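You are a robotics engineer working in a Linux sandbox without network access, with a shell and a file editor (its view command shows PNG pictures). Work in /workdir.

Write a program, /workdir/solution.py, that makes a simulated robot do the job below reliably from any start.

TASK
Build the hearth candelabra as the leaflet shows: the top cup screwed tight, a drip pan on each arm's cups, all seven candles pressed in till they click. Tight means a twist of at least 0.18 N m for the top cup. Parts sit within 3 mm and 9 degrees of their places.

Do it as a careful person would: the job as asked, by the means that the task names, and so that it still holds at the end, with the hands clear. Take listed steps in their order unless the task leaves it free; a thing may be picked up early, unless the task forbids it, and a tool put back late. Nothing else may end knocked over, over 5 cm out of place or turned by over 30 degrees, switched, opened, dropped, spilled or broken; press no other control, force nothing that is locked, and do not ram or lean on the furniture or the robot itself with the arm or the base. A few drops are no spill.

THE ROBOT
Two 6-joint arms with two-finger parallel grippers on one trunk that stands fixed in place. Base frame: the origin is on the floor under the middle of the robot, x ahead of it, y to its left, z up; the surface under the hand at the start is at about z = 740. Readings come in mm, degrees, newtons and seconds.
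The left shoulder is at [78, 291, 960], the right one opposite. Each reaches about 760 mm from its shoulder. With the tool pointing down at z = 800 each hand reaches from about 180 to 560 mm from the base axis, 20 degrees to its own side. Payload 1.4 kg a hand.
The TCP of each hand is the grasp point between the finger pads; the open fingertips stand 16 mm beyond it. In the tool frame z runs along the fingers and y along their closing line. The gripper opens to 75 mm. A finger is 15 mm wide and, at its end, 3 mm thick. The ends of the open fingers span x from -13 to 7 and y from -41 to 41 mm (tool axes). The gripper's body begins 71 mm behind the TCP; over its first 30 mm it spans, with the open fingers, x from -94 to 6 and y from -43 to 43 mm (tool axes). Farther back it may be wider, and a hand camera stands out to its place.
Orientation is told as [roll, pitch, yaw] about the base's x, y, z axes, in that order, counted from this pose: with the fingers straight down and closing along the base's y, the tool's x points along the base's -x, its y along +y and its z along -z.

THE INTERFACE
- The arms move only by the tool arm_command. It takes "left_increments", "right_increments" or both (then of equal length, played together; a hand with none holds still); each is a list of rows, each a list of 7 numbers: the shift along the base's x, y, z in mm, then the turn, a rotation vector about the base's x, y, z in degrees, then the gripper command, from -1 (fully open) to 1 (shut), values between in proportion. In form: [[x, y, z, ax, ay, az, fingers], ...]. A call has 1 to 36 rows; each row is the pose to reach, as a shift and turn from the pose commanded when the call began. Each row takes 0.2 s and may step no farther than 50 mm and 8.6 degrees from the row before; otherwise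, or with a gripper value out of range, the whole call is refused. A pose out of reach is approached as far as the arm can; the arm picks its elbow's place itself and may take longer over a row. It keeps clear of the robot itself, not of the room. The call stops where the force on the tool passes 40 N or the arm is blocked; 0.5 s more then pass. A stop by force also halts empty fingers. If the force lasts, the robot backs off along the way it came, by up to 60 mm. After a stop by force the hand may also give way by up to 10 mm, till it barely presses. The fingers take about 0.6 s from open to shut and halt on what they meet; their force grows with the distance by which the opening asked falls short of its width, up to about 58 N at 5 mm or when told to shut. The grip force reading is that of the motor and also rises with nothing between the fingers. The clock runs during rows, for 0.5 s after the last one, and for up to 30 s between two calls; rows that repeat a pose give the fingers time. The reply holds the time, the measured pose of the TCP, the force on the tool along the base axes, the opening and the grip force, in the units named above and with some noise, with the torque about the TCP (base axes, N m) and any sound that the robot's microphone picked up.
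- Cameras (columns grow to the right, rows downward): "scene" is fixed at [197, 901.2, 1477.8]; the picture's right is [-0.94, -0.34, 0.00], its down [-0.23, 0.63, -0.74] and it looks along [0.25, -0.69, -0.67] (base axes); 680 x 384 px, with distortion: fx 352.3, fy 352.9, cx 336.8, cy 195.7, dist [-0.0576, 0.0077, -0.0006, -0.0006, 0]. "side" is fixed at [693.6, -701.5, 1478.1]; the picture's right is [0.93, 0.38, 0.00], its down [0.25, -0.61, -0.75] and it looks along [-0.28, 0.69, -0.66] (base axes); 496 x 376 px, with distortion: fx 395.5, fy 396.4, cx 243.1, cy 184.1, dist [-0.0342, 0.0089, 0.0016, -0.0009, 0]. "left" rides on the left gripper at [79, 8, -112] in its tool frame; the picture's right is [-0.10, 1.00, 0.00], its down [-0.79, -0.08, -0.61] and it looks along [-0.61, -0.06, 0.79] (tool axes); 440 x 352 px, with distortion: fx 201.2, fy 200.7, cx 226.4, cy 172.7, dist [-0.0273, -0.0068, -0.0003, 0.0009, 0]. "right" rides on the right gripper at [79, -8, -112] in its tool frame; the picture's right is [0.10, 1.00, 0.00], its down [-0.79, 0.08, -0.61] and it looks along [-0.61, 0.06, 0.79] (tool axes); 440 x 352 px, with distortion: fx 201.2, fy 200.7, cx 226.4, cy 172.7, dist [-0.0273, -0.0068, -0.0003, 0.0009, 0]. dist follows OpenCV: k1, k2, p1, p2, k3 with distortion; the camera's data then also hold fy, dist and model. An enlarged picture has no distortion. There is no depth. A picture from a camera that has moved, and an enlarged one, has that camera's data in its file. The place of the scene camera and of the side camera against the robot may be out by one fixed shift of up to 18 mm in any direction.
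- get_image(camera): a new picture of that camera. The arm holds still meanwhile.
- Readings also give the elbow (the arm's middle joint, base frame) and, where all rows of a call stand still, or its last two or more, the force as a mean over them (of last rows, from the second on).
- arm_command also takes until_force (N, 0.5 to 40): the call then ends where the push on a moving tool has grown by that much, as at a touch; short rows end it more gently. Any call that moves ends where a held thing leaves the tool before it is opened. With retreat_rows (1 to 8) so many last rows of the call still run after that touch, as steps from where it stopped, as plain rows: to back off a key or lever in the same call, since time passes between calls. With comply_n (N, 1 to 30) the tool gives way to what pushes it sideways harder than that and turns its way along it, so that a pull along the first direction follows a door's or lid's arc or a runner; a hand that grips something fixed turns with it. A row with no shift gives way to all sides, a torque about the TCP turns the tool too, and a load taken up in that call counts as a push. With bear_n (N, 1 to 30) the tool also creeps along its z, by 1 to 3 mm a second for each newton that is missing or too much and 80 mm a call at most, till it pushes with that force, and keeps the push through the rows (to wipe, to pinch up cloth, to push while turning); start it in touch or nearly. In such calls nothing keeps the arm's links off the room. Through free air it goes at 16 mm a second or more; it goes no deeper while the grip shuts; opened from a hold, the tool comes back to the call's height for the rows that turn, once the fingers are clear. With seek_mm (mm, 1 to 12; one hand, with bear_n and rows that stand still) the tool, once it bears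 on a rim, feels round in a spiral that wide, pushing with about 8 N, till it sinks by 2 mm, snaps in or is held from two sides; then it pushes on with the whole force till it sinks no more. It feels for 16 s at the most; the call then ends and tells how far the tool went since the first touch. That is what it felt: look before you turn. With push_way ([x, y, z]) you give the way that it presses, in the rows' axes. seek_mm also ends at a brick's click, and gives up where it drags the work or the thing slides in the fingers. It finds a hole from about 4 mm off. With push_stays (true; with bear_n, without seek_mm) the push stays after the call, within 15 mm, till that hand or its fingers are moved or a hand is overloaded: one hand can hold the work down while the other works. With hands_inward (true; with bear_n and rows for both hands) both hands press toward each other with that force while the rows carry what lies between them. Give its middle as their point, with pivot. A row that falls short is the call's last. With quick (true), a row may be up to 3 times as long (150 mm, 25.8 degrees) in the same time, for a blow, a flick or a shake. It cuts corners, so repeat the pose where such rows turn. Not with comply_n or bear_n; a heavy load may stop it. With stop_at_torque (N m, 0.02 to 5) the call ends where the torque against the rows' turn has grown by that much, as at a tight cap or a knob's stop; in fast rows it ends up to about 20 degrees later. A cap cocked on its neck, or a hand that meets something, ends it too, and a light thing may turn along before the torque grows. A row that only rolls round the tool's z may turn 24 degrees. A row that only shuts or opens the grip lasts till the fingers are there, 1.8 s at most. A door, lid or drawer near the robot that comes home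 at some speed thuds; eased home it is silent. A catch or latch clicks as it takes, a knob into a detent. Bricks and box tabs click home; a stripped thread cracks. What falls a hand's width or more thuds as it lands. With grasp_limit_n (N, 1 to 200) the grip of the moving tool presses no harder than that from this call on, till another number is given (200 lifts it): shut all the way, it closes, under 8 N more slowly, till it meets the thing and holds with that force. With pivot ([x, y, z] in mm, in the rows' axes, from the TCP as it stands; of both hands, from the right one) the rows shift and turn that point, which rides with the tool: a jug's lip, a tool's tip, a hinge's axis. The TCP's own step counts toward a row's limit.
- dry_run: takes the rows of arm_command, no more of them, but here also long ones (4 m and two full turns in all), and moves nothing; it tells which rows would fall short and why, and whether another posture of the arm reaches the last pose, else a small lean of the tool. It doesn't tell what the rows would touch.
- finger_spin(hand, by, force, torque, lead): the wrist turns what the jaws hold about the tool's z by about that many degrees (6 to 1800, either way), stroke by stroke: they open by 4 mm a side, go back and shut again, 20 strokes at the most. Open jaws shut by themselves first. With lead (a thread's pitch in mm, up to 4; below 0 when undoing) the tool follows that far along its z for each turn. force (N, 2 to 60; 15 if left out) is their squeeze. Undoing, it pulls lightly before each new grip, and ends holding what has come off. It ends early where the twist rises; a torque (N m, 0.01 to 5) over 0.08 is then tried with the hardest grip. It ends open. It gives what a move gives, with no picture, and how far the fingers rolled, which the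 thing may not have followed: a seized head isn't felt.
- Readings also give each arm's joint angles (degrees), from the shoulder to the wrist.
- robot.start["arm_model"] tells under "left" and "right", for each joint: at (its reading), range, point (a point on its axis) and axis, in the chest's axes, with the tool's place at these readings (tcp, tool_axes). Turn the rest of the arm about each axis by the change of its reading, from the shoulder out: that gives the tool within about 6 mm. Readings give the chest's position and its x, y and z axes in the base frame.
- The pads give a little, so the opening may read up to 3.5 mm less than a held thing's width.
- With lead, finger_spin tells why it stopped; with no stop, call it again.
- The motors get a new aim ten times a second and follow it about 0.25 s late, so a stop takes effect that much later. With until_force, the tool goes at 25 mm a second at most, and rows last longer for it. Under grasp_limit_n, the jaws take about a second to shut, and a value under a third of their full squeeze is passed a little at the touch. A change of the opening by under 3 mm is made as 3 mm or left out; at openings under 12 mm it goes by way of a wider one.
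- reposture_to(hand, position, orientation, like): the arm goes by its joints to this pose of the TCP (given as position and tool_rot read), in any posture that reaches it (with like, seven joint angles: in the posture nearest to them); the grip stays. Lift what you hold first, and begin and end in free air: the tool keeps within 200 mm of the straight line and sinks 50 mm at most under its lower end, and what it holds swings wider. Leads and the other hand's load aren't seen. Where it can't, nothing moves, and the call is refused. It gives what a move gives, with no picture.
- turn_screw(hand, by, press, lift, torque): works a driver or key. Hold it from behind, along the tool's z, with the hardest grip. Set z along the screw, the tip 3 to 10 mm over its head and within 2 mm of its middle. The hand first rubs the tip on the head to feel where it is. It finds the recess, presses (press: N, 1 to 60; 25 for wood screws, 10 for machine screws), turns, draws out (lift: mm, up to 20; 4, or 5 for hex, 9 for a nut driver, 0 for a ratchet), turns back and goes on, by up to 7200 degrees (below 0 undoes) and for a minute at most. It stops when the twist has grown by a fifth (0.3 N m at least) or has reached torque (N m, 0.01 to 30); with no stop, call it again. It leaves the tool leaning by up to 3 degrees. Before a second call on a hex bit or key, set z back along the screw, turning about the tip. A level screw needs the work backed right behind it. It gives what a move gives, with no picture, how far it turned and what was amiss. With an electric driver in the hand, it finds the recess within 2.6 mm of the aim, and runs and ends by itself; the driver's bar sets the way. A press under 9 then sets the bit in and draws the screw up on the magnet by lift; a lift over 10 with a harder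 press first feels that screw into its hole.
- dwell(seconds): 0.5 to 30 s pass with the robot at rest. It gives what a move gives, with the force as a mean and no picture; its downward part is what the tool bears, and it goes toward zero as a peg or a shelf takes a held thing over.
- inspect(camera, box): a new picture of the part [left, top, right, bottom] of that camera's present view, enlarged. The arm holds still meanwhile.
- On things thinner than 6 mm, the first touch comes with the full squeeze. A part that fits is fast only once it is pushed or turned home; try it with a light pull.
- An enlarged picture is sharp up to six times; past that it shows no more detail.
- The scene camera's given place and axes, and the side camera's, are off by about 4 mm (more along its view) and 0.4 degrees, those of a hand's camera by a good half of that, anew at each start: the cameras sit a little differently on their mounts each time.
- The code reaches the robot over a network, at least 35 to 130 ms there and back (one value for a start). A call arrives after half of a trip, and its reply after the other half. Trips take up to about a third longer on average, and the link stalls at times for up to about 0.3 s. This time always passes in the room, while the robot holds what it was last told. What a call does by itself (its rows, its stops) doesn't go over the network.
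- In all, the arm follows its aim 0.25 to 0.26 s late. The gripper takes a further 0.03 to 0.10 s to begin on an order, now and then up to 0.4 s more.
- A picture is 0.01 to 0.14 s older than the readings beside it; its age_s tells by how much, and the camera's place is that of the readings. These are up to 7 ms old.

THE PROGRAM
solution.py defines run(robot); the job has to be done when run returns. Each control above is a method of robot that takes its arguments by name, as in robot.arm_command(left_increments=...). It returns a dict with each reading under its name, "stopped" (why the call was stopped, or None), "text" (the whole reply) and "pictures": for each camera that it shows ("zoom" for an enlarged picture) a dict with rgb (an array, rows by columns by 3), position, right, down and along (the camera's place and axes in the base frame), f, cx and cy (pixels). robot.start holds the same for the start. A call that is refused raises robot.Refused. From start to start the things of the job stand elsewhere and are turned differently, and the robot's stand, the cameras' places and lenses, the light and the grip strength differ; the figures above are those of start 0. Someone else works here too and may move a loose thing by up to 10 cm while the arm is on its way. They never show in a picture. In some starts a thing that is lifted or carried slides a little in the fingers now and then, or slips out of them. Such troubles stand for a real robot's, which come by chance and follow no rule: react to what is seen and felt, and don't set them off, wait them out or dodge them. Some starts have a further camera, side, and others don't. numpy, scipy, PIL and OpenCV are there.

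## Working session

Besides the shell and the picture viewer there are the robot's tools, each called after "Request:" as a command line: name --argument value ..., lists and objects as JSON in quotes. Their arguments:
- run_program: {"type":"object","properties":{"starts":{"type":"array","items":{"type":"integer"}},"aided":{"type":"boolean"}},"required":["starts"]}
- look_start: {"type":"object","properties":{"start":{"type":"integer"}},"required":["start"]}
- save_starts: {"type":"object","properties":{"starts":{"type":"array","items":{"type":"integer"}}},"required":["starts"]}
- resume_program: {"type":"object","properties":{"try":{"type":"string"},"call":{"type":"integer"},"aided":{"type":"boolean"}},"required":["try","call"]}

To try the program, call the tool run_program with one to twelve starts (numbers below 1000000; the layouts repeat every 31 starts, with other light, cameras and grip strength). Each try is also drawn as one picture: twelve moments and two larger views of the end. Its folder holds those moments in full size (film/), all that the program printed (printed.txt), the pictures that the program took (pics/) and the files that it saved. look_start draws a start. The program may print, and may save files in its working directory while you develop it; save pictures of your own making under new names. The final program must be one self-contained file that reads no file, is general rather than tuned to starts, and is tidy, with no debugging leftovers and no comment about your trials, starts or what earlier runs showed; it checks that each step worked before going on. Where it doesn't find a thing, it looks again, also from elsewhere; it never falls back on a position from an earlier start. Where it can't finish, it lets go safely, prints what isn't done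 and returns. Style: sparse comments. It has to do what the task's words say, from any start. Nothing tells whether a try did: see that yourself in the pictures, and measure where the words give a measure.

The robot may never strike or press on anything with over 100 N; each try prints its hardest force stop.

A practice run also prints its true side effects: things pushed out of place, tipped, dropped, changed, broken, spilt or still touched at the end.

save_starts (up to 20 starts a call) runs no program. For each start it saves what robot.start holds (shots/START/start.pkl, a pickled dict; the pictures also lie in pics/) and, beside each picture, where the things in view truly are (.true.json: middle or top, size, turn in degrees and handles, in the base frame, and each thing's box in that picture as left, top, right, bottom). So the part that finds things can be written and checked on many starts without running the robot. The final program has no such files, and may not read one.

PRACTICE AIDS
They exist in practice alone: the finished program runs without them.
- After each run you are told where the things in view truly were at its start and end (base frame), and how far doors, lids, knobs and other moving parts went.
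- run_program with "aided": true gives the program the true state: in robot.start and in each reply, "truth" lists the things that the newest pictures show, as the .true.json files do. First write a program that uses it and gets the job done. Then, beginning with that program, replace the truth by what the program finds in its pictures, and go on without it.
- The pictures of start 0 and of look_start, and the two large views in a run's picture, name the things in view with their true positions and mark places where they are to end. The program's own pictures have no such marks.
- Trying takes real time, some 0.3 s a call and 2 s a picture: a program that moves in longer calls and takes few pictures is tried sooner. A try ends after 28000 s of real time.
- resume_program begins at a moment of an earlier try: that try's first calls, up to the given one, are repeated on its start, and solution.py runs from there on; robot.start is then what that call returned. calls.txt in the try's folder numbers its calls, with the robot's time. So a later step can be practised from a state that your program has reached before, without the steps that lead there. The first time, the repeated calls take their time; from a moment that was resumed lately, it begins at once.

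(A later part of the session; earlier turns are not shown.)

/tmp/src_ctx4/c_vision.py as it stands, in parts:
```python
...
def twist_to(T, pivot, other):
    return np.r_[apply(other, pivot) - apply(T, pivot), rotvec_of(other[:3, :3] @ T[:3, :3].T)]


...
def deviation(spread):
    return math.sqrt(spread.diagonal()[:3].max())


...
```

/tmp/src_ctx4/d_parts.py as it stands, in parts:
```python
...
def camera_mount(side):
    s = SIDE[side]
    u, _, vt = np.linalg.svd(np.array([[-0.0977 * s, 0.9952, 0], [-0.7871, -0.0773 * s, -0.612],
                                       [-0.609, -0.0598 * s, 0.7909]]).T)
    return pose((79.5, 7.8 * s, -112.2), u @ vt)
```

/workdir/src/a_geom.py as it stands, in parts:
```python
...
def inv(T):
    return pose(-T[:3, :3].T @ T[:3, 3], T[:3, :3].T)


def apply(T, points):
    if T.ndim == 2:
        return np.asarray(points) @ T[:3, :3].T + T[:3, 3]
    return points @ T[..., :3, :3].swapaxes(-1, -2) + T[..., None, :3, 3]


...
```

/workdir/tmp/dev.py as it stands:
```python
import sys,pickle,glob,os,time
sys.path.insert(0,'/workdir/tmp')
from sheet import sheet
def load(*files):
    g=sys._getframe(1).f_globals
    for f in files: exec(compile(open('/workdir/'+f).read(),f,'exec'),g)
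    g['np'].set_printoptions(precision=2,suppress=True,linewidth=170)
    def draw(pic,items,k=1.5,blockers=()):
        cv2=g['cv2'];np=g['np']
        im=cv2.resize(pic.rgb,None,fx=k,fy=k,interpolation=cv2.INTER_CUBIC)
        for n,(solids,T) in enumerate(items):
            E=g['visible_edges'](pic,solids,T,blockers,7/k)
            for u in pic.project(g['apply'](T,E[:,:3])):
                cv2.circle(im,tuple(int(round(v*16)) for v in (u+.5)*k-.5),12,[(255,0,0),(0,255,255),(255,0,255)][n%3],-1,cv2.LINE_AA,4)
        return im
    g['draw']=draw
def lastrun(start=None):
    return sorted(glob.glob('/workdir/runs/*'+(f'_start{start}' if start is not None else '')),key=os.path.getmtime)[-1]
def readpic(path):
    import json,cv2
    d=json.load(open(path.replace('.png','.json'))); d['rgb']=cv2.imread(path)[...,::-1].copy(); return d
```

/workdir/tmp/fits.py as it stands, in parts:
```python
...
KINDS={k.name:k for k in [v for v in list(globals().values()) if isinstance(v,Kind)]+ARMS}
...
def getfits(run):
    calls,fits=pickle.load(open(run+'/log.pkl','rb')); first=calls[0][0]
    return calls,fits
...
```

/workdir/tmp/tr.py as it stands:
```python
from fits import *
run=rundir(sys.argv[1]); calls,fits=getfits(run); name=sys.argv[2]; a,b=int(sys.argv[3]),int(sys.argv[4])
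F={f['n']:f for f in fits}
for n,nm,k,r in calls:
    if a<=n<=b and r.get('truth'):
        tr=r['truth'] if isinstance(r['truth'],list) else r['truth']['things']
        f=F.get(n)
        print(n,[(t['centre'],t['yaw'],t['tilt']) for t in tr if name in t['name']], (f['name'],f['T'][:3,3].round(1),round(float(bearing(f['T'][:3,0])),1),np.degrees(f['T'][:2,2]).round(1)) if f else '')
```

View /workdir/tmp/a.png

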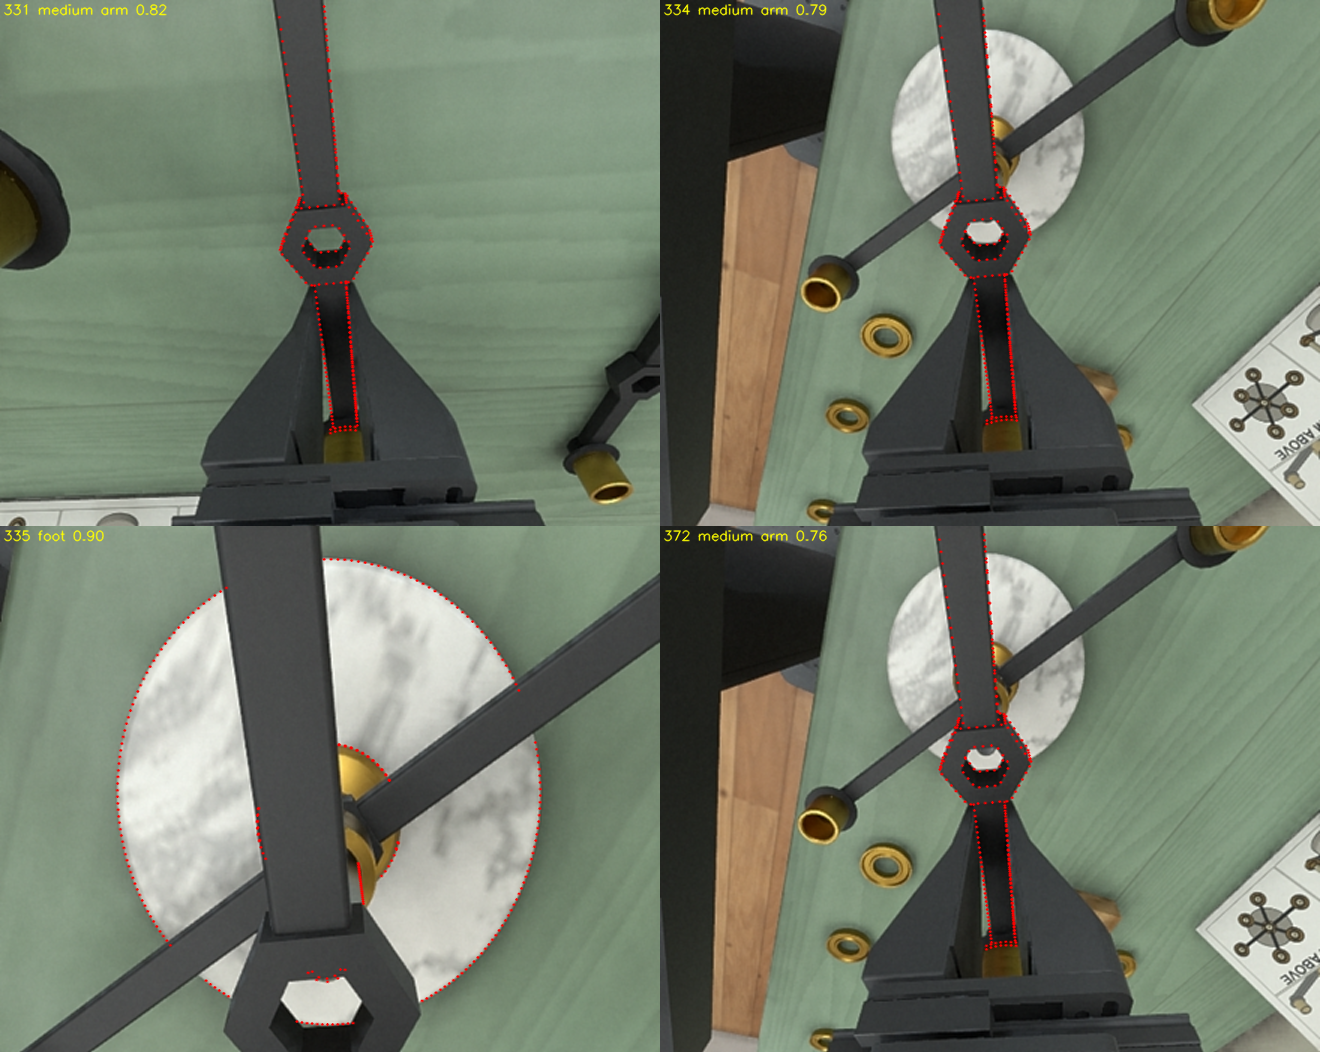

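```bash
cd /workdir/tmp && export OMP_NUM_THREADS=1 && cat > tilt.py <<'E'
from fits import *
import re
TN={'long arm':'long iron arm','medium arm':'medium iron arm','short arm':'short iron arm','sleeve':'brass sleeve','top cup':'top cup','drip pan':'drip pan','candle':'dinner candle'}
for run in sorted(glob.glob('/workdir/runs/%s*'%sys.argv[1])):
    calls,fits=getfits(run); C={c[0]:c[3] for c in calls}
    L=open(run+'/notes.txt').read().split('\n'); out={}
    cur=None; first=None
    for i,l in enumerate(L):
        m=re.match(r'\[(\d+) .*?\] FIT (.*?) \[.*\] (\w+) (\S+) (\S+)',l)
        if m: cur=next(k for k in TN if m[2].startswith(k)); cost=m[5]; first=None; seen=False
        m=re.match(r'\[(\d+) .*?\]   stage',l)
        if m and cur and not seen:
            seen=True; n=int(m[1])
            f=[f for f in fits if f['n']<n and f['name']==cur][-1]
            tr=C[f['n']]['truth']; tr=tr if isinstance(tr,list) else tr['things']
            t=min((t for t in tr if t['name']==TN[cur]),key=lambda t:np.linalg.norm(np.array(t['centre'])-f['T'][:3,3]),default=None)
            out.setdefault(cur,[]).append('%s'%(t and int(t['tilt']))+('(%s)'%cost if 'arm' in cur else ''))
    print(run[-2:],' | '.join(k[:6]+' '+' '.join(v) for k,v in out.items()))
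E
python tilt.py 027; cd ..; grep -c "stage" runs/027_start*/notes.txt | tr '\n' ' '; for s in 62 65 67 69 72 73 75 78 79 88 89 90; do grep -E "fit .* sd \[(2.[0-9] 0.[5-9]|0.[5-9] 2.[0-9]|[12].[0-9] [12].[0-9]) (2|1.[5-9])[.0-9 ]* (1.5 3. |3.  1.5|2.[0-9] [12].[0-9])" runs/027_start$s/notes.txt | grep " arm" | cut -c1-110 | sed "s/^/$s /"; done | head -50
```

```text
62 sleeve 0 0 0 | long a 1(0.26) | medium 1(0.19) | short  0(0.19) | top cu 0 | drip p 1 0 0 0 0 1 | candle 0 0 0 0 0 0 1
65 sleeve 0 0 0 | long a 0(0.18) | medium 1(0.07) | short  0(0.33) | top cu 0 | drip p 0 0 0 0 0 0 | candle 0 0 0 0 1 0 0
67 sleeve 0 1 0 | long a 1(0.07) | medium 1(0.19) | short  0(0.33) | top cu 0 | drip p 0 0 1 1 0 0 | candle 0 0 0 0 1 0 0
69 sleeve 0 0 0 1 | long a 1(0.33) | medium 2(0.10) | short  0(0.52) | top cu 0 | drip p 0 0 0 0 0 0 | candle 0 0 1 0 0
72 sleeve 0 0 | long a 1(0.07) | medium 4(0.07)
73 sleeve 0 0 0 | long a 1(0.07) | medium 2(0.19) | short  0(0.19) | top cu 0 | drip p 0 1 0 0 0 0 | candle 0 0 0 0 0 0 0
75 sleeve 0 0 | long a 0(0.07) | medium 1(0.10)
78 sleeve 1 0 1 | long a 0(0.18) | medium 1(0.07) | short  0(1.15) | top cu 0 | drip p 0 0 0 0 0 0 | candle 0 1 0 3 0 0 0
79 sleeve 0 0 0 | long a 1(0.26) | medium 0(0.10) | short  0(0.19) | top cu 0 | drip p 0 0 0 0 0 0 | candle 0 0 0 0 0 0 0
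88 sleeve 0 0 0 | long a 1(0.18) | medium 1(0.10) | short  0(0.33) | top cu 0 | drip p 0 0 0 0 1 0 | candle 0 0 0 1 0 0 0
89 sleeve 1 0 0 | long a 1(0.10) | medium 1(0.33) | short  0(0.19) | top cu 0 | drip p 0 0 1 0 0 0 | candle 0 0 0 0 0 0 0
90 sleeve 0 0 0 | long a 0(2.50) | medium 1(1.51) | short  0(0.19) | top cu 0
runs/027_start62/notes.txt:46 runs/027_start65/notes.txt:50 runs/027_start67/notes.txt:44 runs/027_start69/notes.txt:51 runs/027_start72/notes.txt:18 runs/027_start73/notes.txt:44 runs/027_start75/notes.txt:12 runs/027_start78/notes.txt:44 runs/027_start79/notes.txt:44 runs/027_start88/notes.txt:44 runs/027_start89/notes.txt:44 runs/027_start90/notes.txt:22 62 [217 405s]   fit long arm sup 0.78 n 307 d [ 1.8  0.3  0.4 -0.6 -0.5 -0.3] sd [2.3 0.8 2.1 1.5 3.  1.5]
62 [279 536s]   fit medium arm sup 0.80 n 273 d [ 0.3  0.2 -0.4 -1.1 -1.7 -0.2] sd [2.3 0.7 2.  1.5 3.  1.5]
62 [337 659s]   fit short arm sup 0.79 n 266 d [ 0.6  0.2  0.3  0.5  0.1 -0.1] sd [2.1 1.1 2.  1.8 2.8 1.5]
65 [115 172s]   fit long arm sup 0.88 n 275 d [ 1.3 -0.   0.7 -0.3 -0.1 -0.3] sd [2.3 0.8 2.1 1.5 3.  1.5]
65 [187 322s]   fit medium arm sup 0.79 n 238 d [ 0.4 -0.3  0.6  0.5 -1.   0.2] sd [2.3 0.8 2.1 1.5 3.  1.5]
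65 [273 493s]   fit short arm sup 0.78 n 307 d [ 1.4  0.1  0.7  0.5 -0.2 -0.3] sd [2.2 0.9 2.  1.6 2.9 1.5]
67 [237 459s]   fit medium arm sup 0.76 n 243 d [ 0.3  0.3 -0.5 -0.4 -0.3 -0.7] sd [2.3 0.8 2.  1.5 3.  1.5]
67 [299 592s]   fit short arm sup 0.69 n 285 d [ 0.1 -0.1  0.1 -0.1 -0.1  0.2] sd [2.3 0.8 2.  1.5 3.  1.5]
69 [241 431s]   fit long arm sup 0.79 n 254 d [ 0.2  0.1  0.4 -0.3 -0.5 -0. ] sd [2.3 0.7 2.  1.5 3.  1.5]
69 [306 571s]   fit medium arm sup 0.81 n 263 d [ 0.2  0.2 -0.6 -0.8 -1.6 -0.4] sd [2.3 0.7 2.  1.5 3.  1.5]
72 [281 550s]   fit long arm sup 0.89 n 248 d [ 0.   0.1  0.4 -0.3  0.6 -0.3] sd [2.3 0.8 2.1 1.5 3.  1.5]
72 [331 667s]   fit medium arm sup 0.82 n 257 d [-1.3  0.3  1.1 -0.6 -4.2 -0.3] sd [2.3 0.7 2.1 1.5 3.  1.5]
73 [202 361s]   fit long arm sup 0.94 n 211 d [ 0.4 -0.2  1.2  0.2  0.4 -0.2] sd [2.3 0.8 2.1 1.5 3.  1.5]
73 [228 400s]   fit long arm sup 0.93 n 218 d [ 0.6 -0.1  1.   0.2  0.3 -0.1] sd [2.3 0.8 2.1 1.5 3.  1.5]
73 [279 511s]   fit medium arm sup 0.81 n 238 d [-0.1  0.2 -0.1 -1.2 -1.5 -0.5] sd [2.3 0.7 2.  1.5 3.  1.5]
73 [335 636s]   fit short arm sup 0.84 n 358 d [ 0.3  0.1  0.4 -0.3 -0.1 -0.6] sd [1.8 1.6 2.  2.3 2.4 1.5]
73 [395 724s]   fit short arm sup 0.79 n 250 d [-0.3 -0.  -0.4  0.2  0.2  0.1] sd [2.2 0.8 2.  1.6 3.  1.5]
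75 [311 549s]   fit long arm sup 0.88 n 243 d [-0.7 -0.2  0.1  0.   0.7 -0.1] sd [2.3 0.8 2.1 1.5 3.  1.5]
75 [502 851s]   fit short arm sup 0.72 n 275 d [ 0.4  0.2 -0.8  0.1  0.   0.1] sd [2.3 0.8 2.  1.5 3.  1.5]
75 [613 1021s]   fit medium arm sup 0.79 n 269 d [-0.4 -0.1  0.2  0.4 -1.6 -0.3] sd [2.1 1.2 2.  1.9 2.8 1.5]
78 [163 283s]   fit long arm sup 0.87 n 288 d [ 0.6  0.1  0.8  0.1  1.4 -0.3] sd [2.3 0.8 2.1 1.5 3.  1.5]
78 [219 405s]   fit medium arm sup 0.83 n 252 d [-0.1  0.2  0.6 -0.2 -1.5 -0.1] sd [2.3 0.8 2.1 1.5 3.  1.5]
78 [279 536s]   fit short arm sup 0.78 n 334 d [ 1.1  0.5  1.2  0.3 -0.4 -0.3] sd [2.3 0.9 2.  1.6 3.  1.5]
79 [158 279s]   fit long arm sup 0.78 n 284 d [-0.1  0.   0.5  0.4 -0.4 -0.1] sd [2.3 0.8 2.1 1.5 3.  1.5]
79 [218 420s]   fit medium arm sup 0.86 n 262 d [-0.3  0.1  0.3 -0.6  1.9 -0.4] sd [2.3 0.7 2.1 1.5 3.  1.5]
79 [282 566s]   fit short arm sup 0.81 n 260 d [-0.5 -0.1  0.1  0.3  0.1 -0.4] sd [2.2 0.9 2.  1.7 2.9 1.5]
88 [276 506s]   fit long arm sup 0.83 n 221 d [ 0.4 -0.2  0.3  0.5  0.2  0. ] sd [2.3 0.7 2.  1.5 3.  1.5]
88 [333 632s]   fit medium arm sup 0.78 n 236 d [ 0.3 -0.3  0.6  0.7 -0.2  0.1] sd [2.3 0.7 2.  1.5 3.  1.5]
88 [386 745s]   fit short arm sup 0.78 n 260 d [ 1.4 -0.4  0.5 -0.3  0.   0.2] sd [2.2 0.9 2.  1.6 3.  1.5]
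89 [162 281s]   fit long arm sup 0.90 n 219 d [ 0.3  0.2  1.6 -0.2  0.3 -0.4] sd [2.3 0.8 2.1 1.5 3.  1.5]
89 [218 422s]   fit medium arm sup 0.83 n 253 d [ 0.2  0.3  0.8 -1.1 -1.6 -0.4] sd [2.3 0.8 2.  1.5 3.  1.5]
89 [273 542s]   fit short arm sup 0.67 n 288 d [-0.4  0.7  0.7 -0.8 -0.5 -0.5] sd [1.7 1.7 2.  2.4 2.3 1.5]
90 [223 440s]   fit long arm sup 0.79 n 282 d [ 1.6 -0.1  0.9  0.1 -0.4 -0.2] sd [2.3 0.7 2.  1.5 3.  1.5]
90 [316 628s]   fit medium arm sup 0.68 n 417 d [ 2.3  0.4  2.5  0.  -0.1 -0.9] sd [2.3 0.7 2.  1.5 3.  1.5]
90 [433 857s]   fit short arm sup 0.79 n 301 d [ 0.5  0.1 -0.3  0.1 -0.  -0.5] sd [2.3 0.8 2.  1.5 3.  1.5]
```

```bash
cd /workdir/tmp && export OMP_NUM_THREADS=1 && cat > slid.py <<'E'
from fits import *
import re
for run in sorted(glob.glob('/workdir/runs/%s*'%sys.argv[1])):
    calls,fits=getfits(run); C={c[0]:c[3] for c in calls}
    for f in fits:
        r=C[f['n']]; side=[c for c in calls if c[0]==f['n']][0][2].get('camera')
        if f['name']=='gripper' or side is None: continue
        w=r.get(side+'_gripper_width'); 
        loc=inv(f['cam'])@f['T0']; tcp=inv(camera_mount(side))[:3,3]
        mid=apply(loc,KINDS[f['name']].middle)
        if np.linalg.norm(mid-tcp)>45 or f['name']=='foot': continue
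        prev=[c[3] for c in calls if c[0]<f['n'] and side+'_finger_force' in c[3]][-1]
        if prev[side+'_finger_force']<20: continue
        d=twist_to(f['T0'],f['pivot'],f['T']); Rt=(f['cam']@inv(camera_mount(side)))[:3,:3]
        d=np.r_[Rt.T@d[:3],Rt.T@d[3:]]
        if KINDS[f['name']].round:
            ax=Rt.T@f['T0'][:3,2]; d[3:]-=ax*(ax@d[3:])
        if np.abs(d[:3]).max()>2.5 or np.abs(d[3:]).max()>2.5 or f['support']<.6:
            print(run[-2:],f['n'],f['name'],'%.2f'%f['support'],f['count'],d.round(1),'sd %.1f'%deviation(f['spread']))
E
python slid.py 027 | head -90
```

```text
Traceback (most recent call last):
  File "/workdir/tmp/slid.py", line 19, in <module>
    print(run[-2:],f['n'],f['name'],'%.2f'%f['support'],f['count'],d.round(1),'sd %.1f'%deviation(f['spread']))
                                                        ~^^^^^^^^^
KeyError: 'count'
```

```bash
cd /workdir/tmp && export OMP_NUM_THREADS=1 && sed -i "s/f\['count'\],//" slid.py && python slid.py 027 | head -90
```

```text
62 358 top cup 0.22 [-0.6 -0.5  6.1 -1.4  6.4  0.1] sd 2.0
62 359 top cup 0.32 [11.9  0.2 15.2  1.2 -0.3 -0.1] sd 7.3
62 362 top cup 0.25 [ 1.8  2.9  1.6  1.7  0.4 -0.2] sd 2.1
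62 363 top cup 0.51 [ 5.9  0.1 22.2  0.7 -4.7 -0.1] sd 7.3
62 366 top cup 0.26 [ 1.3  2.7  2.9  1.9  1.4 -0.2] sd 2.2
62 367 top cup 0.52 [ 6.   0.  22.4  0.7 -3.7 -0.1] sd 7.4
62 370 top cup 0.74 [-2.6 -0.1  2.4 -0.3 -1.7 -0. ] sd 0.8
67 86 drip pan 0.74 [-3.9  0.1 -3.7  0.3 -0.4 -0. ] sd 2.1
67 269 sleeve 0.56 [-1.  -0.4  0.3  0.2  4.1 -0.2] sd 2.0
67 273 sleeve 0.53 [-0.1  0.  -0.   0.  -0.2 -0. ] sd 0.7
69 258 long arm 0.77 [-1.5  0.1 -1.7  0.2  2.7 -0.1] sd 0.9
72 331 medium arm 0.82 [ 1.3  0.4 -1.1  0.7 -4.2  0.3] sd 2.3
73 309 sleeve 0.85 [-2.7  0.1  1.7  0.2 -0.3 -0.1] sd 2.1
73 788 candle 0.59 [ 1.4 -0.2 -1.3  0.  -2.1  0. ] sd 9.2
75 181 top cup 0.56 [-1.7  0.1  0.1  0.  -0.4  0. ] sd 2.3
75 186 top cup 0.50 [-0.1 -0.   0.1  0.  -0.1  0. ] sd 0.8
78 746 candle 0.63 [ 1.7 -0.5  2.3  0.4 -2.7 -0.1] sd 3.2
78 749 candle 0.53 [-0.4  0.1 -0.7 -0.   0.7  0. ] sd 1.0
78 750 candle 0.55 [-0.2  0.2  7.9  1.9 16.3 -0.2] sd 8.2
79 589 drip pan 0.80 [-4.5  0.  -2.  -0.1 -0.9  0. ] sd 2.0
79 621 drip pan 0.78 [-3.1  0.1  0.6  0.1 -0.2 -0.1] sd 2.0
88 183 drip pan 0.77 [ 0.6 -0.   0.4  0.2  3.1 -0. ] sd 0.8
88 885 candle 0.79 [-0.6  0.2 -4.5 -0.5  0.7  0.1] sd 3.2
88 1031 candle 0.59 [-0.  -0.1 -0.   0.1  0.1 -0.1] sd 1.4
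89 787 candle 0.77 [-1.3  0.   0.8  0.  -3.3 -0. ] sd 1.0
90 316 medium arm 0.68 [-3.3  0.4 -0.7  0.5 -0.1  0.7] sd 2.3
90 349 medium arm 0.54 [-1.8 -0.  -0.6  0.3  2.2 -0.7] sd 0.8
90 350 medium arm 0.48 [  1.3   0.1  -3.2   1.  -14.   -1.3] sd 7.0
90 373 medium arm 0.65 [ 3.3  0.3  1.8  0.2 -3.2 -0.2] sd 0.7
90 710 drip pan 0.68 [-6.4 -0.1  0.5  0.5 -0.6 -0.1] sd 2.0
```

```bash
cd /workdir && awk '/FIT sleeve 1/{f=1} f{print; n++} n>62{exit}' runs/027_start69/notes.txt | grep -vE "resync|fit sleeve.*sd \[0.[3-9]" | cut -c1-130 | sed -n '1,3p;8,56p'; cd tmp;  python tr.py 027_start69 "foot" 140 200 | awk 'NR%6==0' | cut -c1-150
```

```text
[138 215s] FIT sleeve 1 [430.84 255.1  754.  ] left -1.67 0.44
[140 222s]     travel l [432. 254. 802.] err [ 4.5 -2.5  3.4 -0.1 -1.5  0.2] F [0. 0. 1.]
[141 222s]   fit sleeve sup 0.80 n 422 d [-1.6  3.2  1.1  0.2  0.4  0. ] sd [ 2.9  2.7  1.4  0.3  0.4 12.9]
[147 239s]     slide l [432. 256. 801.] err [-0.1 -0.4 -3.8  0.1  0.3  0. ] F [ 1.  0. -1.]
[148 239s]   fit sleeve sup 0.83 n 441 d [-0.1  0.2  0.8  0.4  0.8 -0. ] sd [1.7 1.4 2.1 2.2 2.5 1.5]
[150 247s]     travel l [334.  40. 948.] err [-1.   3.1 -3.8  0.4  0.3  0.8] F [-1.  2. -1.]
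[152 247s]   fit foot sup 0.89 n 476 d [-2.1  1.1  1.3  0.3  0.1 -0.3] sd [2.3 2.4 1.6 0.5 0.4 1.4]
[152 247s]   aim [0.87 2.6  3.29 0.11 0.23 1.04] [0.4  0.4  0.8  0.32 0.32 1.75]
[153 251s]     settle l [332.  40. 940.] err [-0.4 -0.8 -0.2 -0.1 -0.1  0.2] F [ 0. -2.  0.]
[155 251s]   fit foot sup 0.91 n 486 d [-0.2 -0.3  0.4  0.1 -0.  -0.2] sd [1.1 1.4 0.9 0.3 0.3 0.8]
[155 251s]   aim [-0.13 -0.46 -0.38 -0.14 -0.07  0.26] [0.33 0.32 0.7  0.3  0.29 1.76]
[156 255s]     slide l [332.  40. 924.] err [-0.8  1.1  0.5  0.   0.1  0.1] F [ 0. -0. -1.]
[156 255s]   stage 164.00 164.46
[157 258s]     slide l [332.  40. 903.] err [-0.7  4.2 16.   1.4 -1.  -0.4] F [-0. -1.  6.]
[158 262s]     settle l [332.  40. 903.] err [ 0.5  3.5 16.   1.1 -1.6 -0.4] F [-2.  0.  4.]
[158 262s]   stage 143.00 159.03
[159 265s]     slide l [332.  40. 948.] err [-0.7 -3.7 -6.5 -0.8  0.6  0.1] F [-0. -1. -1.]
[161 268s]     travel l [332.  40. 948.] err [-0.4 -3.  -4.4 -0.6  0.4  0.1] F [ 1. -2.  0.]
[163 268s]   fit foot sup 0.91 n 501 d [ 0.7  2.   0.7  0.2 -0.   0.2] sd [1.8 2.  1.3 0.4 0.4 1. ]
[163 268s]   aim [-1.11 -4.86  3.15 -0.91  0.45 -0.1 ] [0.39 0.37 0.76 0.31 0.31 1.86]
[164 272s]     settle l [333.  41. 940.] err [-0.2 -0.1 -5.9  0.   0.6  0.3] F [ 2. -0. -1.]
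[166 272s]   fit foot sup 0.91 n 496 d [-0.8 -0.4  0.3  0.   0.1 -0.1] sd [1.1 1.4 1.  0.3 0.3 0.7]
[166 272s]   aim [ 0.32  0.39 -6.06  0.06  0.48  0.34] [0.3  0.3  0.71 0.29 0.29 1.88]
[167 275s]     slide l [332.  41. 924.] err [ 0.   1.4 -1.2  0.1  0.   0.1] F [ 1.  0. -1.]
[167 275s]   stage 164.00 162.84
[168 278s]     slide l [332.  41. 903.] err [ 0.3  2.8 15.6  1.5 -1.7 -0.8] F [-2. -3.  7.]
[169 282s]     settle l [332.  41. 903.] err [ 0.9  2.8 15.5  1.  -2.  -0.6] F [-2.  1.  4.]
[169 282s]   stage 143.00 158.63
[170 284s]     slide l [332.  40. 948.] err [ 0.7 -5.3 -4.6 -1.3  0.3  0.2] F [-0. -1.  0.]
[173 292s]     travel l [335.  43. 948.] err [-4.4  1.6 -0.3 -0.2  0.7 -0.5] F [-2.  1. -0.]
[175 292s]   fit foot sup 0.84 n 472 d [ 0.3 -0.8  0.1 -0.2  0.1  0.8] sd [2.1 1.9 1.3 0.4 0.4 1. ]
[175 292s]   aim [-5.02  2.18  7.65  0.1   0.55 -0.84] [0.42 0.39 0.77 0.32 0.32 2.02]
[176 296s]     settle l [335.  43. 940.] err [ 0.9 -2.4 -1.2 -0.6  0.1 -0.1] F [ 1. -0. -0.]
[178 296s]   fit foot sup 0.83 n 489 d [-0.5 -0.   0.1 -0.   0.1  0.3] sd [1.3 1.  1.  0.3 0.3 0.8]
[178 296s]   aim [ 1.15 -2.58 -1.24 -0.58 -0.   -0.15] [0.33 0.31 0.71 0.29 0.29 2.04]
[179 301s]     settle l [335.  43. 940.] err [ 0.8  0.4 -2.4 -0.1  0.1  0.1] F [ 0.  1. -0.]
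[181 301s]   fit foot sup 0.85 n 492 d [-0.5  0.5  0.4  0.   0.1  0.2] sd [0.9 0.9 0.9 0.2 0.2 0.6]
[181 301s]   aim [ 1.1  -0.13 -2.3  -0.18  0.02  0.07] [0.3  0.29 0.65 0.28 0.28 2.08]
[182 305s]     slide l [335.  43. 924.] err [-2.4  0.9 -0.2  0.1  0.4 -0.1] F [-1.  1. -1.]
[182 305s]   stage 164.00 163.84
[183 307s]     slide l [335.  43. 903.] err [-3.9  0.6 16.3 -0.7  0.9  0.3] F [3. 2. 6.]
[184 311s]     settle l [335.  43. 903.] err [-3.8 -0.3 16.  -1.3  0.6  0.2] F [-0.  2.  5.]
[184 311s]   stage 143.00 159.10
[185 314s]     slide l [335.  43. 948.] err [ 2.7  0.8 -6.5  0.3 -0.5 -0.1] F [-1.  0. -0.]
[185 314s] TROUBLE the sleeve 1 doesn't go on
[186 316s]     slide l [338.  44. 981.] err [ 5.  -1.8 -3.1 -0.3 -0.6  0.1] F [-0. -0. -1.]
145 [([326.0, 39.0, 827.0], -120.0, 0)] 
151 [([326.0, 39.0, 827.0], -120.0, 0)] ('sleeve', array([334. ,  44.9, 923.5]), -131.1, array([ 0.3, -0.4]))
157 [([326.0, 39.0, 827.0], -120.0, 0)] 
163 [([326.0, 39.0, 827.0], -120.0, 0)] ('foot', array([334.6,  44.1, 740.1]), 60.0, array([-0. , -0.2]))
169 [([326.0, 39.0, 827.0], -120.0, 0)] 
175 [([326.0, 39.0, 827.0], -120.0, 0)] ('foot', array([334. ,  40.9, 739.5]), 60.7, array([0.1, 0.2]))
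181 [([326.0, 39.0, 827.0], -120.0, 0)] ('foot', array([333.1,  42.4, 739.8]), 60.5, array([ 0.2, -0. ]))
187 [([326.0, 39.0, 827.0], -120.0, 0)] ('sleeve', array([342. ,  40.8, 957.8]), 48.3, array([-1.1, -0. ]))
193 [([326.0, 39.0, 827.0], -120.0, 0)] 
199 [([326.0, 39.0, 827.0], -120.0, 0)] 
```

```bash
cd /workdir && grep -nE "MOVE|FIT|TROUBLE|seated|found" runs/027_start75/notes.txt | cut -c1-130 | sed -n '17,75p'; cd tmp; python fits.py 027_start75 222 240 258 340 348 518
```

```text
269:[140 210s] TROUBLE the drip pan slipped out of the fingers
276:[143 211s]   found drip pan True [ 421.57 -170.7   745.01]
278:[143 211s] MOVE drip pan [334.02 156.73 745.  ] to [260. 580. 740.] left -0.22 0.00
299:[165 269s] MOVE top cup [532.94 -35.59 755.69] to [ 360.81 -412.8   755.7 ] right -4.53 4.00
323:[193 330s] MOVE foot [519.8   98.81 826.35] to [335.    80.   739.33] left -0.88 0.44
347:[218 397s] FIT sleeve 1 [366.3  551.38 754.  ] left -1.69 0.44
352:[222 406s] TROUBLE the sleeve isn't where it was
376:[236 419s]   found sleeve True [363.34 553.74 754.  ]
377:[236 419s] FIT sleeve 1 [363.34 553.74 754.  ] left -1.69 0.44
382:[240 427s] TROUBLE the sleeve isn't where it was
406:[254 440s]   found sleeve True [365.16 552.89 754.  ]
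407:[254 440s] FIT sleeve 1 [365.16 552.89 754.  ] left -1.69 0.44
412:[258 447s] TROUBLE the sleeve isn't where it was
444:[277 466s]   found sleeve True [252.1  151.65 754.  ]
445:[277 466s] FIT sleeve 1 [252.1  151.65 754.  ] left -1.73 0.44
474:[301 525s]   seated sleeve 1 [ 0.07 -0.05  0.06] 1.00
476:[301 525s] FIT long arm [433.91 430.59 759.99] left -0.41 0.07
517:[336 604s]   seated long arm [ 0.07 -0.05  0.05] 1.00
519:[336 604s] FIT sleeve 2 [410.73 -43.49 754.  ] left -1.02 0.25
524:[340 612s] TROUBLE the sleeve isn't where it was
532:[344 614s]   found sleeve True [358.54 -19.06 753.99]
533:[344 614s] FIT sleeve 2 [388.07 705.   753.99] left -1.02 0.25
538:[348 623s] TROUBLE the sleeve isn't where it was
568:[362 640s]   found sleeve True [363.55 552.75 754.  ]
569:[362 640s] FIT sleeve 2 [363.55 552.75 754.  ] left -0.93 0.25
574:[366 647s] TROUBLE the sleeve isn't where it was
610:[382 664s]   found sleeve True [363.68 552.31 754.  ]
611:[382 664s] FIT sleeve 2 [363.68 552.31 754.  ] left -0.93 0.25
616:[386 671s] TROUBLE the sleeve isn't where it was
651:[401 688s]   found sleeve True [364.25 551.68 754.  ]
652:[401 688s] FIT sleeve 2 [364.25 551.68 754.  ] left -0.93 0.25
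657:[405 695s] TROUBLE the sleeve isn't where it was
696:[422 713s]   found sleeve True [363.63 552.11 754.  ]
697:[422 713s] FIT sleeve 2 [363.63 552.11 754.  ] left -0.93 0.25
702:[426 720s] TROUBLE the sleeve isn't where it was
737:[441 736s]   found sleeve True [364.87 551.15 754.  ]
738:[441 736s] FIT sleeve 2 [364.87 551.15 754.  ] left -0.93 0.25
743:[445 743s] TROUBLE the sleeve isn't where it was
795:[468 768s]   found sleeve True [257.77 214.79 754.  ]
796:[468 768s] FIT sleeve 2 [257.77 214.79 754.  ] left -1.03 0.25
824:[493 828s]   seated sleeve 2 [ 0.13 -0.11  0.1 ] 1.00
826:[493 828s] MOVE short arm [316.29 328.98 759.99] to [360. 460. 740.] left -2.23 1.50
846:[514 873s] FIT medium arm [345.52 328.4  759.99] left -0.29 0.10
851:[518 877s] TROUBLE the medium arm isn't where it was
905:[544 905s]   found medium arm True [385.91 470.41 760.  ]
906:[544 905s] MOVE short arm [358.92 459.9  759.99] to [400. 340. 740.] left -2.09 1.53
911:[548 917s] TROUBLE the short arm isn't where it was
980:[601 989s]   found short arm True [372.09 616.04 760.  ]
981:[601 989s] FIT medium arm [386.69 471.31 759.99] left -0.28 0.10
1014:[630 1055s]   seated medium arm [-0.01 -0.    0.05] 1.00
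1016:[630 1055s] TROUBLE no sleeve can be brought to its place
1017:[630 1055s] TROUBLE no sleeve can be brought to its place
1018:[630 1055s] TROUBLE no sleeve can be brought to its place
1019:[630 1055s] TROUBLE no sleeve can be brought to its place
1020:[630 1055s] TROUBLE no sleeve can be brought to its place
1021:[630 1055s] TROUBLE no sleeve can be brought to its place
1022:[630 1055s] TROUBLE no sleeve can be brought to its place
1023:[630 1055s] TROUBLE no sleeve can be brought to its place
```

View /workdir/tmp/a.png

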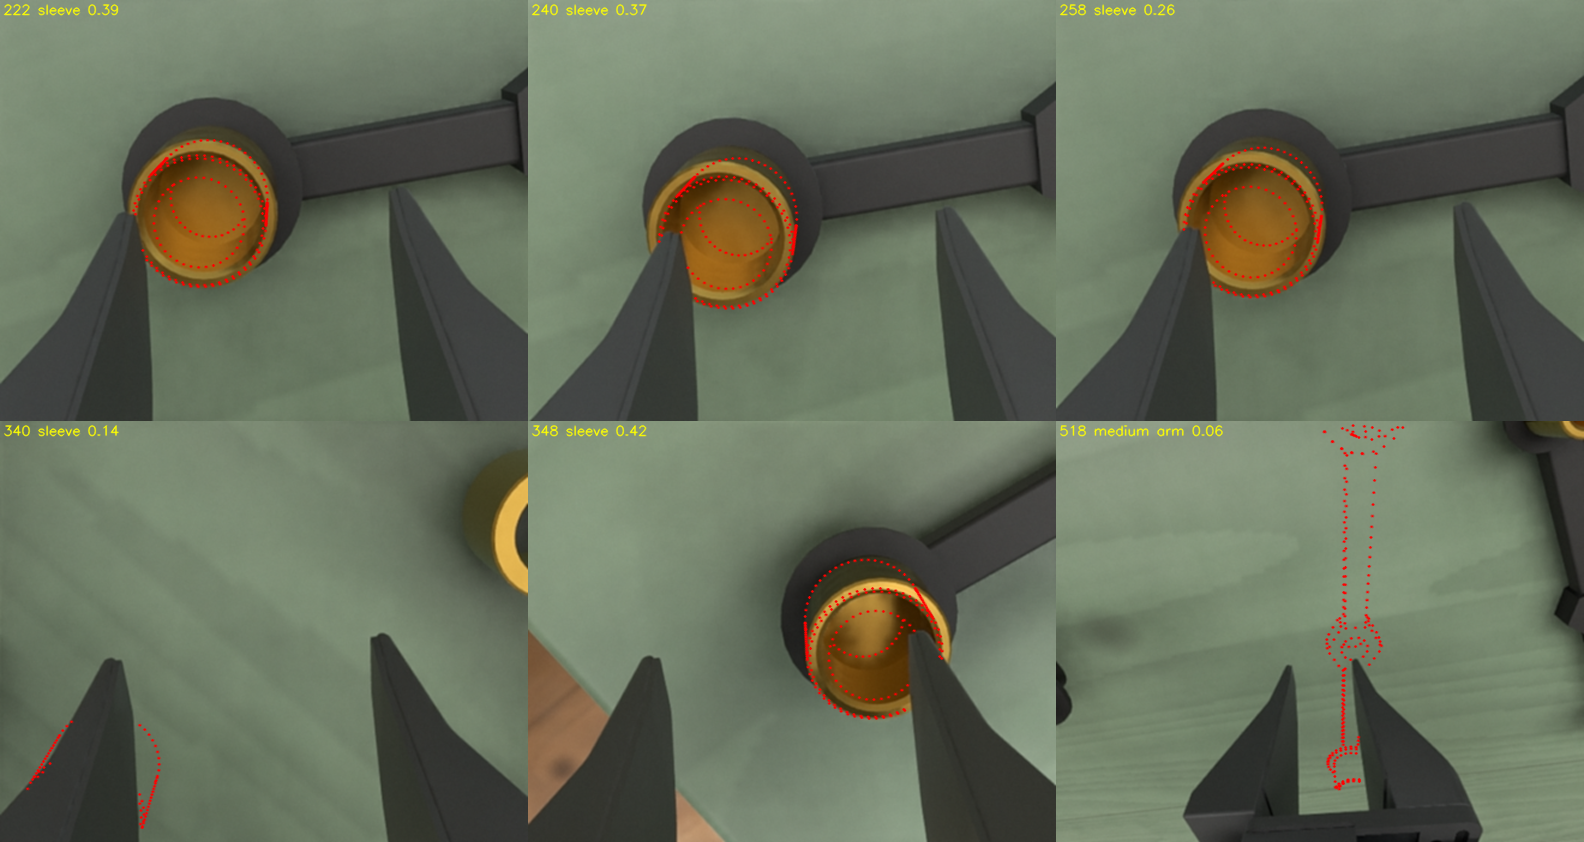

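```bash
cd /workdir && grep -E "seed|match|found" runs/027_start75/notes.txt | awk -F'[][]' '{split($2,a," "); if (a[1]<70) print}' | cut -c1-90 | grep -vE "match .* 0\.[0-2][0-9] 0\.[0-9][0-9]$" | head -90; cd tmp; python - <<'E'
import json,glob
seen={}
for f in glob.glob('/workdir/shots/13/pics/*.true.json'):
    for t in json.load(open(f))['things']: seen[(t['name'],tuple(t['centre']))]=t
for t in seen.values():
    if 'candle' not in t['name'] : print(t['name'],t['centre'],t['yaw'])
E
```

```text
[7 10s]   seed brass [362.76 542.29 755.  ] 931.22
[8 10s]     match long arm 1 0.71 0.71 0.92
[8 10s]     match top cup 1 0.67 0.47 0.69
[8 10s]     match sleeve 1 0.61 0.54 0.91
[8 10s]     match top cup -1 0.57 0.38 0.55
[8 10s]   seed brass [450.2  310.83 755.  ] 875.39
[9 10s]     match long arm 1 0.73 0.71 0.92
[9 10s]     match top cup 1 0.67 0.43 0.71
[9 10s]     match sleeve 1 0.64 0.55 0.91
[9 10s]     match top cup -1 0.56 0.38 0.54
[9 10s]   seed brass [384.28 693.01 755.  ] 941.13
[10 10s]     match sleeve 1 0.68 0.58 0.94
[10 10s]     match top cup 1 0.66 0.42 0.64
[10 10s]     match long arm 1 0.61 0.58 0.93
[10 10s]     match sleeve 0 0.50 0.48 0.92
[10 10s]   found sleeve True [406.45 691.59 754.  ]
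[10 10s]   seed brass [603.97 441.85 755.  ] 820.50
[11 10s]     match sleeve 1 0.68 0.52 0.92
[11 10s]     match long arm 1 0.67 0.72 0.93
[11 10s]     match top cup 1 0.63 0.38 0.66
[11 10s]     match sleeve 0 0.53 0.50 0.93
[12 10s]     match short arm 1 0.48 0.47 0.30
[16 18s]   seed brass [544.3   80.57 755.  ] 1680.82
[17 18s]     match drip pan -1 0.49 0.32 0.70
[17 18s]     match foot 1 0.47 0.71 0.74
[17 18s]   found foot True [521.32  94.27 826.33]
[17 18s]   seed brass [303.21 419.21 755.  ] 889.20
[18 18s]     match long arm 1 0.70 0.76 0.92
[18 18s]     match sleeve 1 0.66 0.56 0.93
[18 18s]     match top cup 1 0.66 0.49 0.66
[19 18s]     match long arm 1 0.67 0.82 0.87
[19 18s]     match medium arm 1 0.38 0.52 0.60
[19 18s]     match short arm 1 0.34 0.49 0.57
[19 18s]   found long arm True [438.49 427.5  760.  ]
[19 18s]   seed brass [461.83 314.06 755.  ] 730.00
[20 18s]     match long arm 1 0.69 0.80 0.91
[20 18s]     match sleeve 1 0.65 0.49 0.91
[20 18s]     match top cup 1 0.63 0.51 0.65
[20 18s]     match top cup -1 0.51 0.31 0.56
[21 18s]     match short arm 1 0.34 0.43 0.33
[21 18s]   seed brass [373.13 545.23 755.  ] 831.82
[22 18s]     match top cup 1 0.70 0.55 0.63
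[22 18s]     match sleeve 1 0.69 0.61 0.96
[22 18s]     match long arm 1 0.58 0.62 0.93
[22 18s]     match sleeve 0 0.50 0.40 0.40
[22 18s]   found sleeve True [373.11 548.69 754.  ]
[25 27s]   seed brass [ 392.12 -138.11  755.  ] 2355.82
[26 27s]     match drip pan -1 0.79 0.66 0.95
[26 27s]     match drip pan 1 0.72 0.79 0.98
[26 27s]     match sleeve 1 0.51 0.42 0.57
[26 27s]     match sleeve 0 0.46 0.36 0.51
[26 27s]   found drip pan True [ 395.44 -140.77  745.  ]
[26 27s]   seed brass [266.22  62.22 755.  ] 1924.09
[27 27s]     match drip pan -1 0.89 0.52 0.99
[27 27s]     match drip pan 1 0.89 0.91 0.99
[27 27s]     match top cup 1 0.74 0.45 0.49
[27 27s]     match sleeve 1 0.74 0.37 0.44
[27 27s]   found drip pan True [267.04  62.71 745.  ]
[27 27s]   seed brass [335.59 152.13 755.  ] 1574.55
[28 27s]     match drip pan -1 0.89 0.53 0.98
[28 27s]     match drip pan 1 0.88 0.90 0.98
[28 27s]     match top cup 1 0.77 0.46 0.48
[28 27s]     match sleeve 1 0.76 0.38 0.42
[28 27s]   found drip pan True [337.34 154.5  745.  ]
[28 27s]   seed brass [533.36 -40.59 755.  ] 1590.99
[29 27s]     match top cup 0 0.68 0.71 0.94
[29 27s]     match sleeve 1 0.40 0.31 0.74
[29 27s]   found top cup True [534.5  -39.71 755.7 ]
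[29 27s]   seed brass [411.62 -48.9  755.  ] 857.41
[30 27s]     match sleeve 1 0.78 0.77 0.92
[30 27s]   found sleeve True [411.25 -47.27 754.  ]
[30 27s]   seed brass [244.8  340.93 755.  ] 829.53
[31 27s]     match long arm 1 0.69 0.76 0.93
[31 27s]     match sleeve 1 0.67 0.55 0.94
[31 27s]     match top cup 1 0.64 0.52 0.65
[31 27s]     match sleeve 0 0.49 0.32 0.89
[31 27s]   seed brass [254.96 149.14 755.  ] 511.40
[32 27s]     match sleeve 1 0.80 0.58 0.92
[32 27s]   seed brass [260.79 212.61 755.  ] 538.15
[33 27s]     match sleeve 1 0.78 0.69 0.87
[33 27s]   seed pale [258.61 220.7  755.  ] 283.35
[34 27s]     match candle 1 0.51 0.45 0.03
[34 27s]   seed pale [241.28 353.87 755.  ] 328.26
[39 39s]   seed wood [ 489.69 -189.67  755.  ] 14261.56
[40 39s]     match rack 1 0.50 0.71 0.94
[47 39s]   found rack True [ 500.55 -190.03  754.  ]
[47 39s]   seed brass [ 307.54 -140.79  755.  ] 1918.69
[48 39s]     match drip pan -1 0.80 0.53 0.93
[48 39s]     match drip pan 1 0.72 0.70 0.97
[48 39s]     match sleeve 0 0.41 0.30 0.62
candelabra foot [518.0, 97.0, 827.0] 68.0
brass sleeve [258.0, 215.0, 754.0] -4.0
long iron arm [432.0, 429.0, 760.0] 7.0
brass sleeve [410.0, -45.0, 754.0] 9.0
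medium iron arm [347.0, 325.0, 760.0] 174.0
brass sleeve [252.0, 151.0, 754.0] 60.0
short iron arm [373.0, 612.0, 760.0] -98.0
drip pan [334.0, 156.0, 745.0] 164.0
drip pan [311.0, -148.0, 745.0] -73.0
drip pan [364.0, -297.0, 745.0] -164.0
drip pan [265.0, 64.0, 745.0] 5.0
drip pan [601.0, -221.0, 745.0] 49.0
drip pan [394.0, -138.0, 745.0] -104.0
top cup [532.0, -37.0, 756.0] -30.0
```

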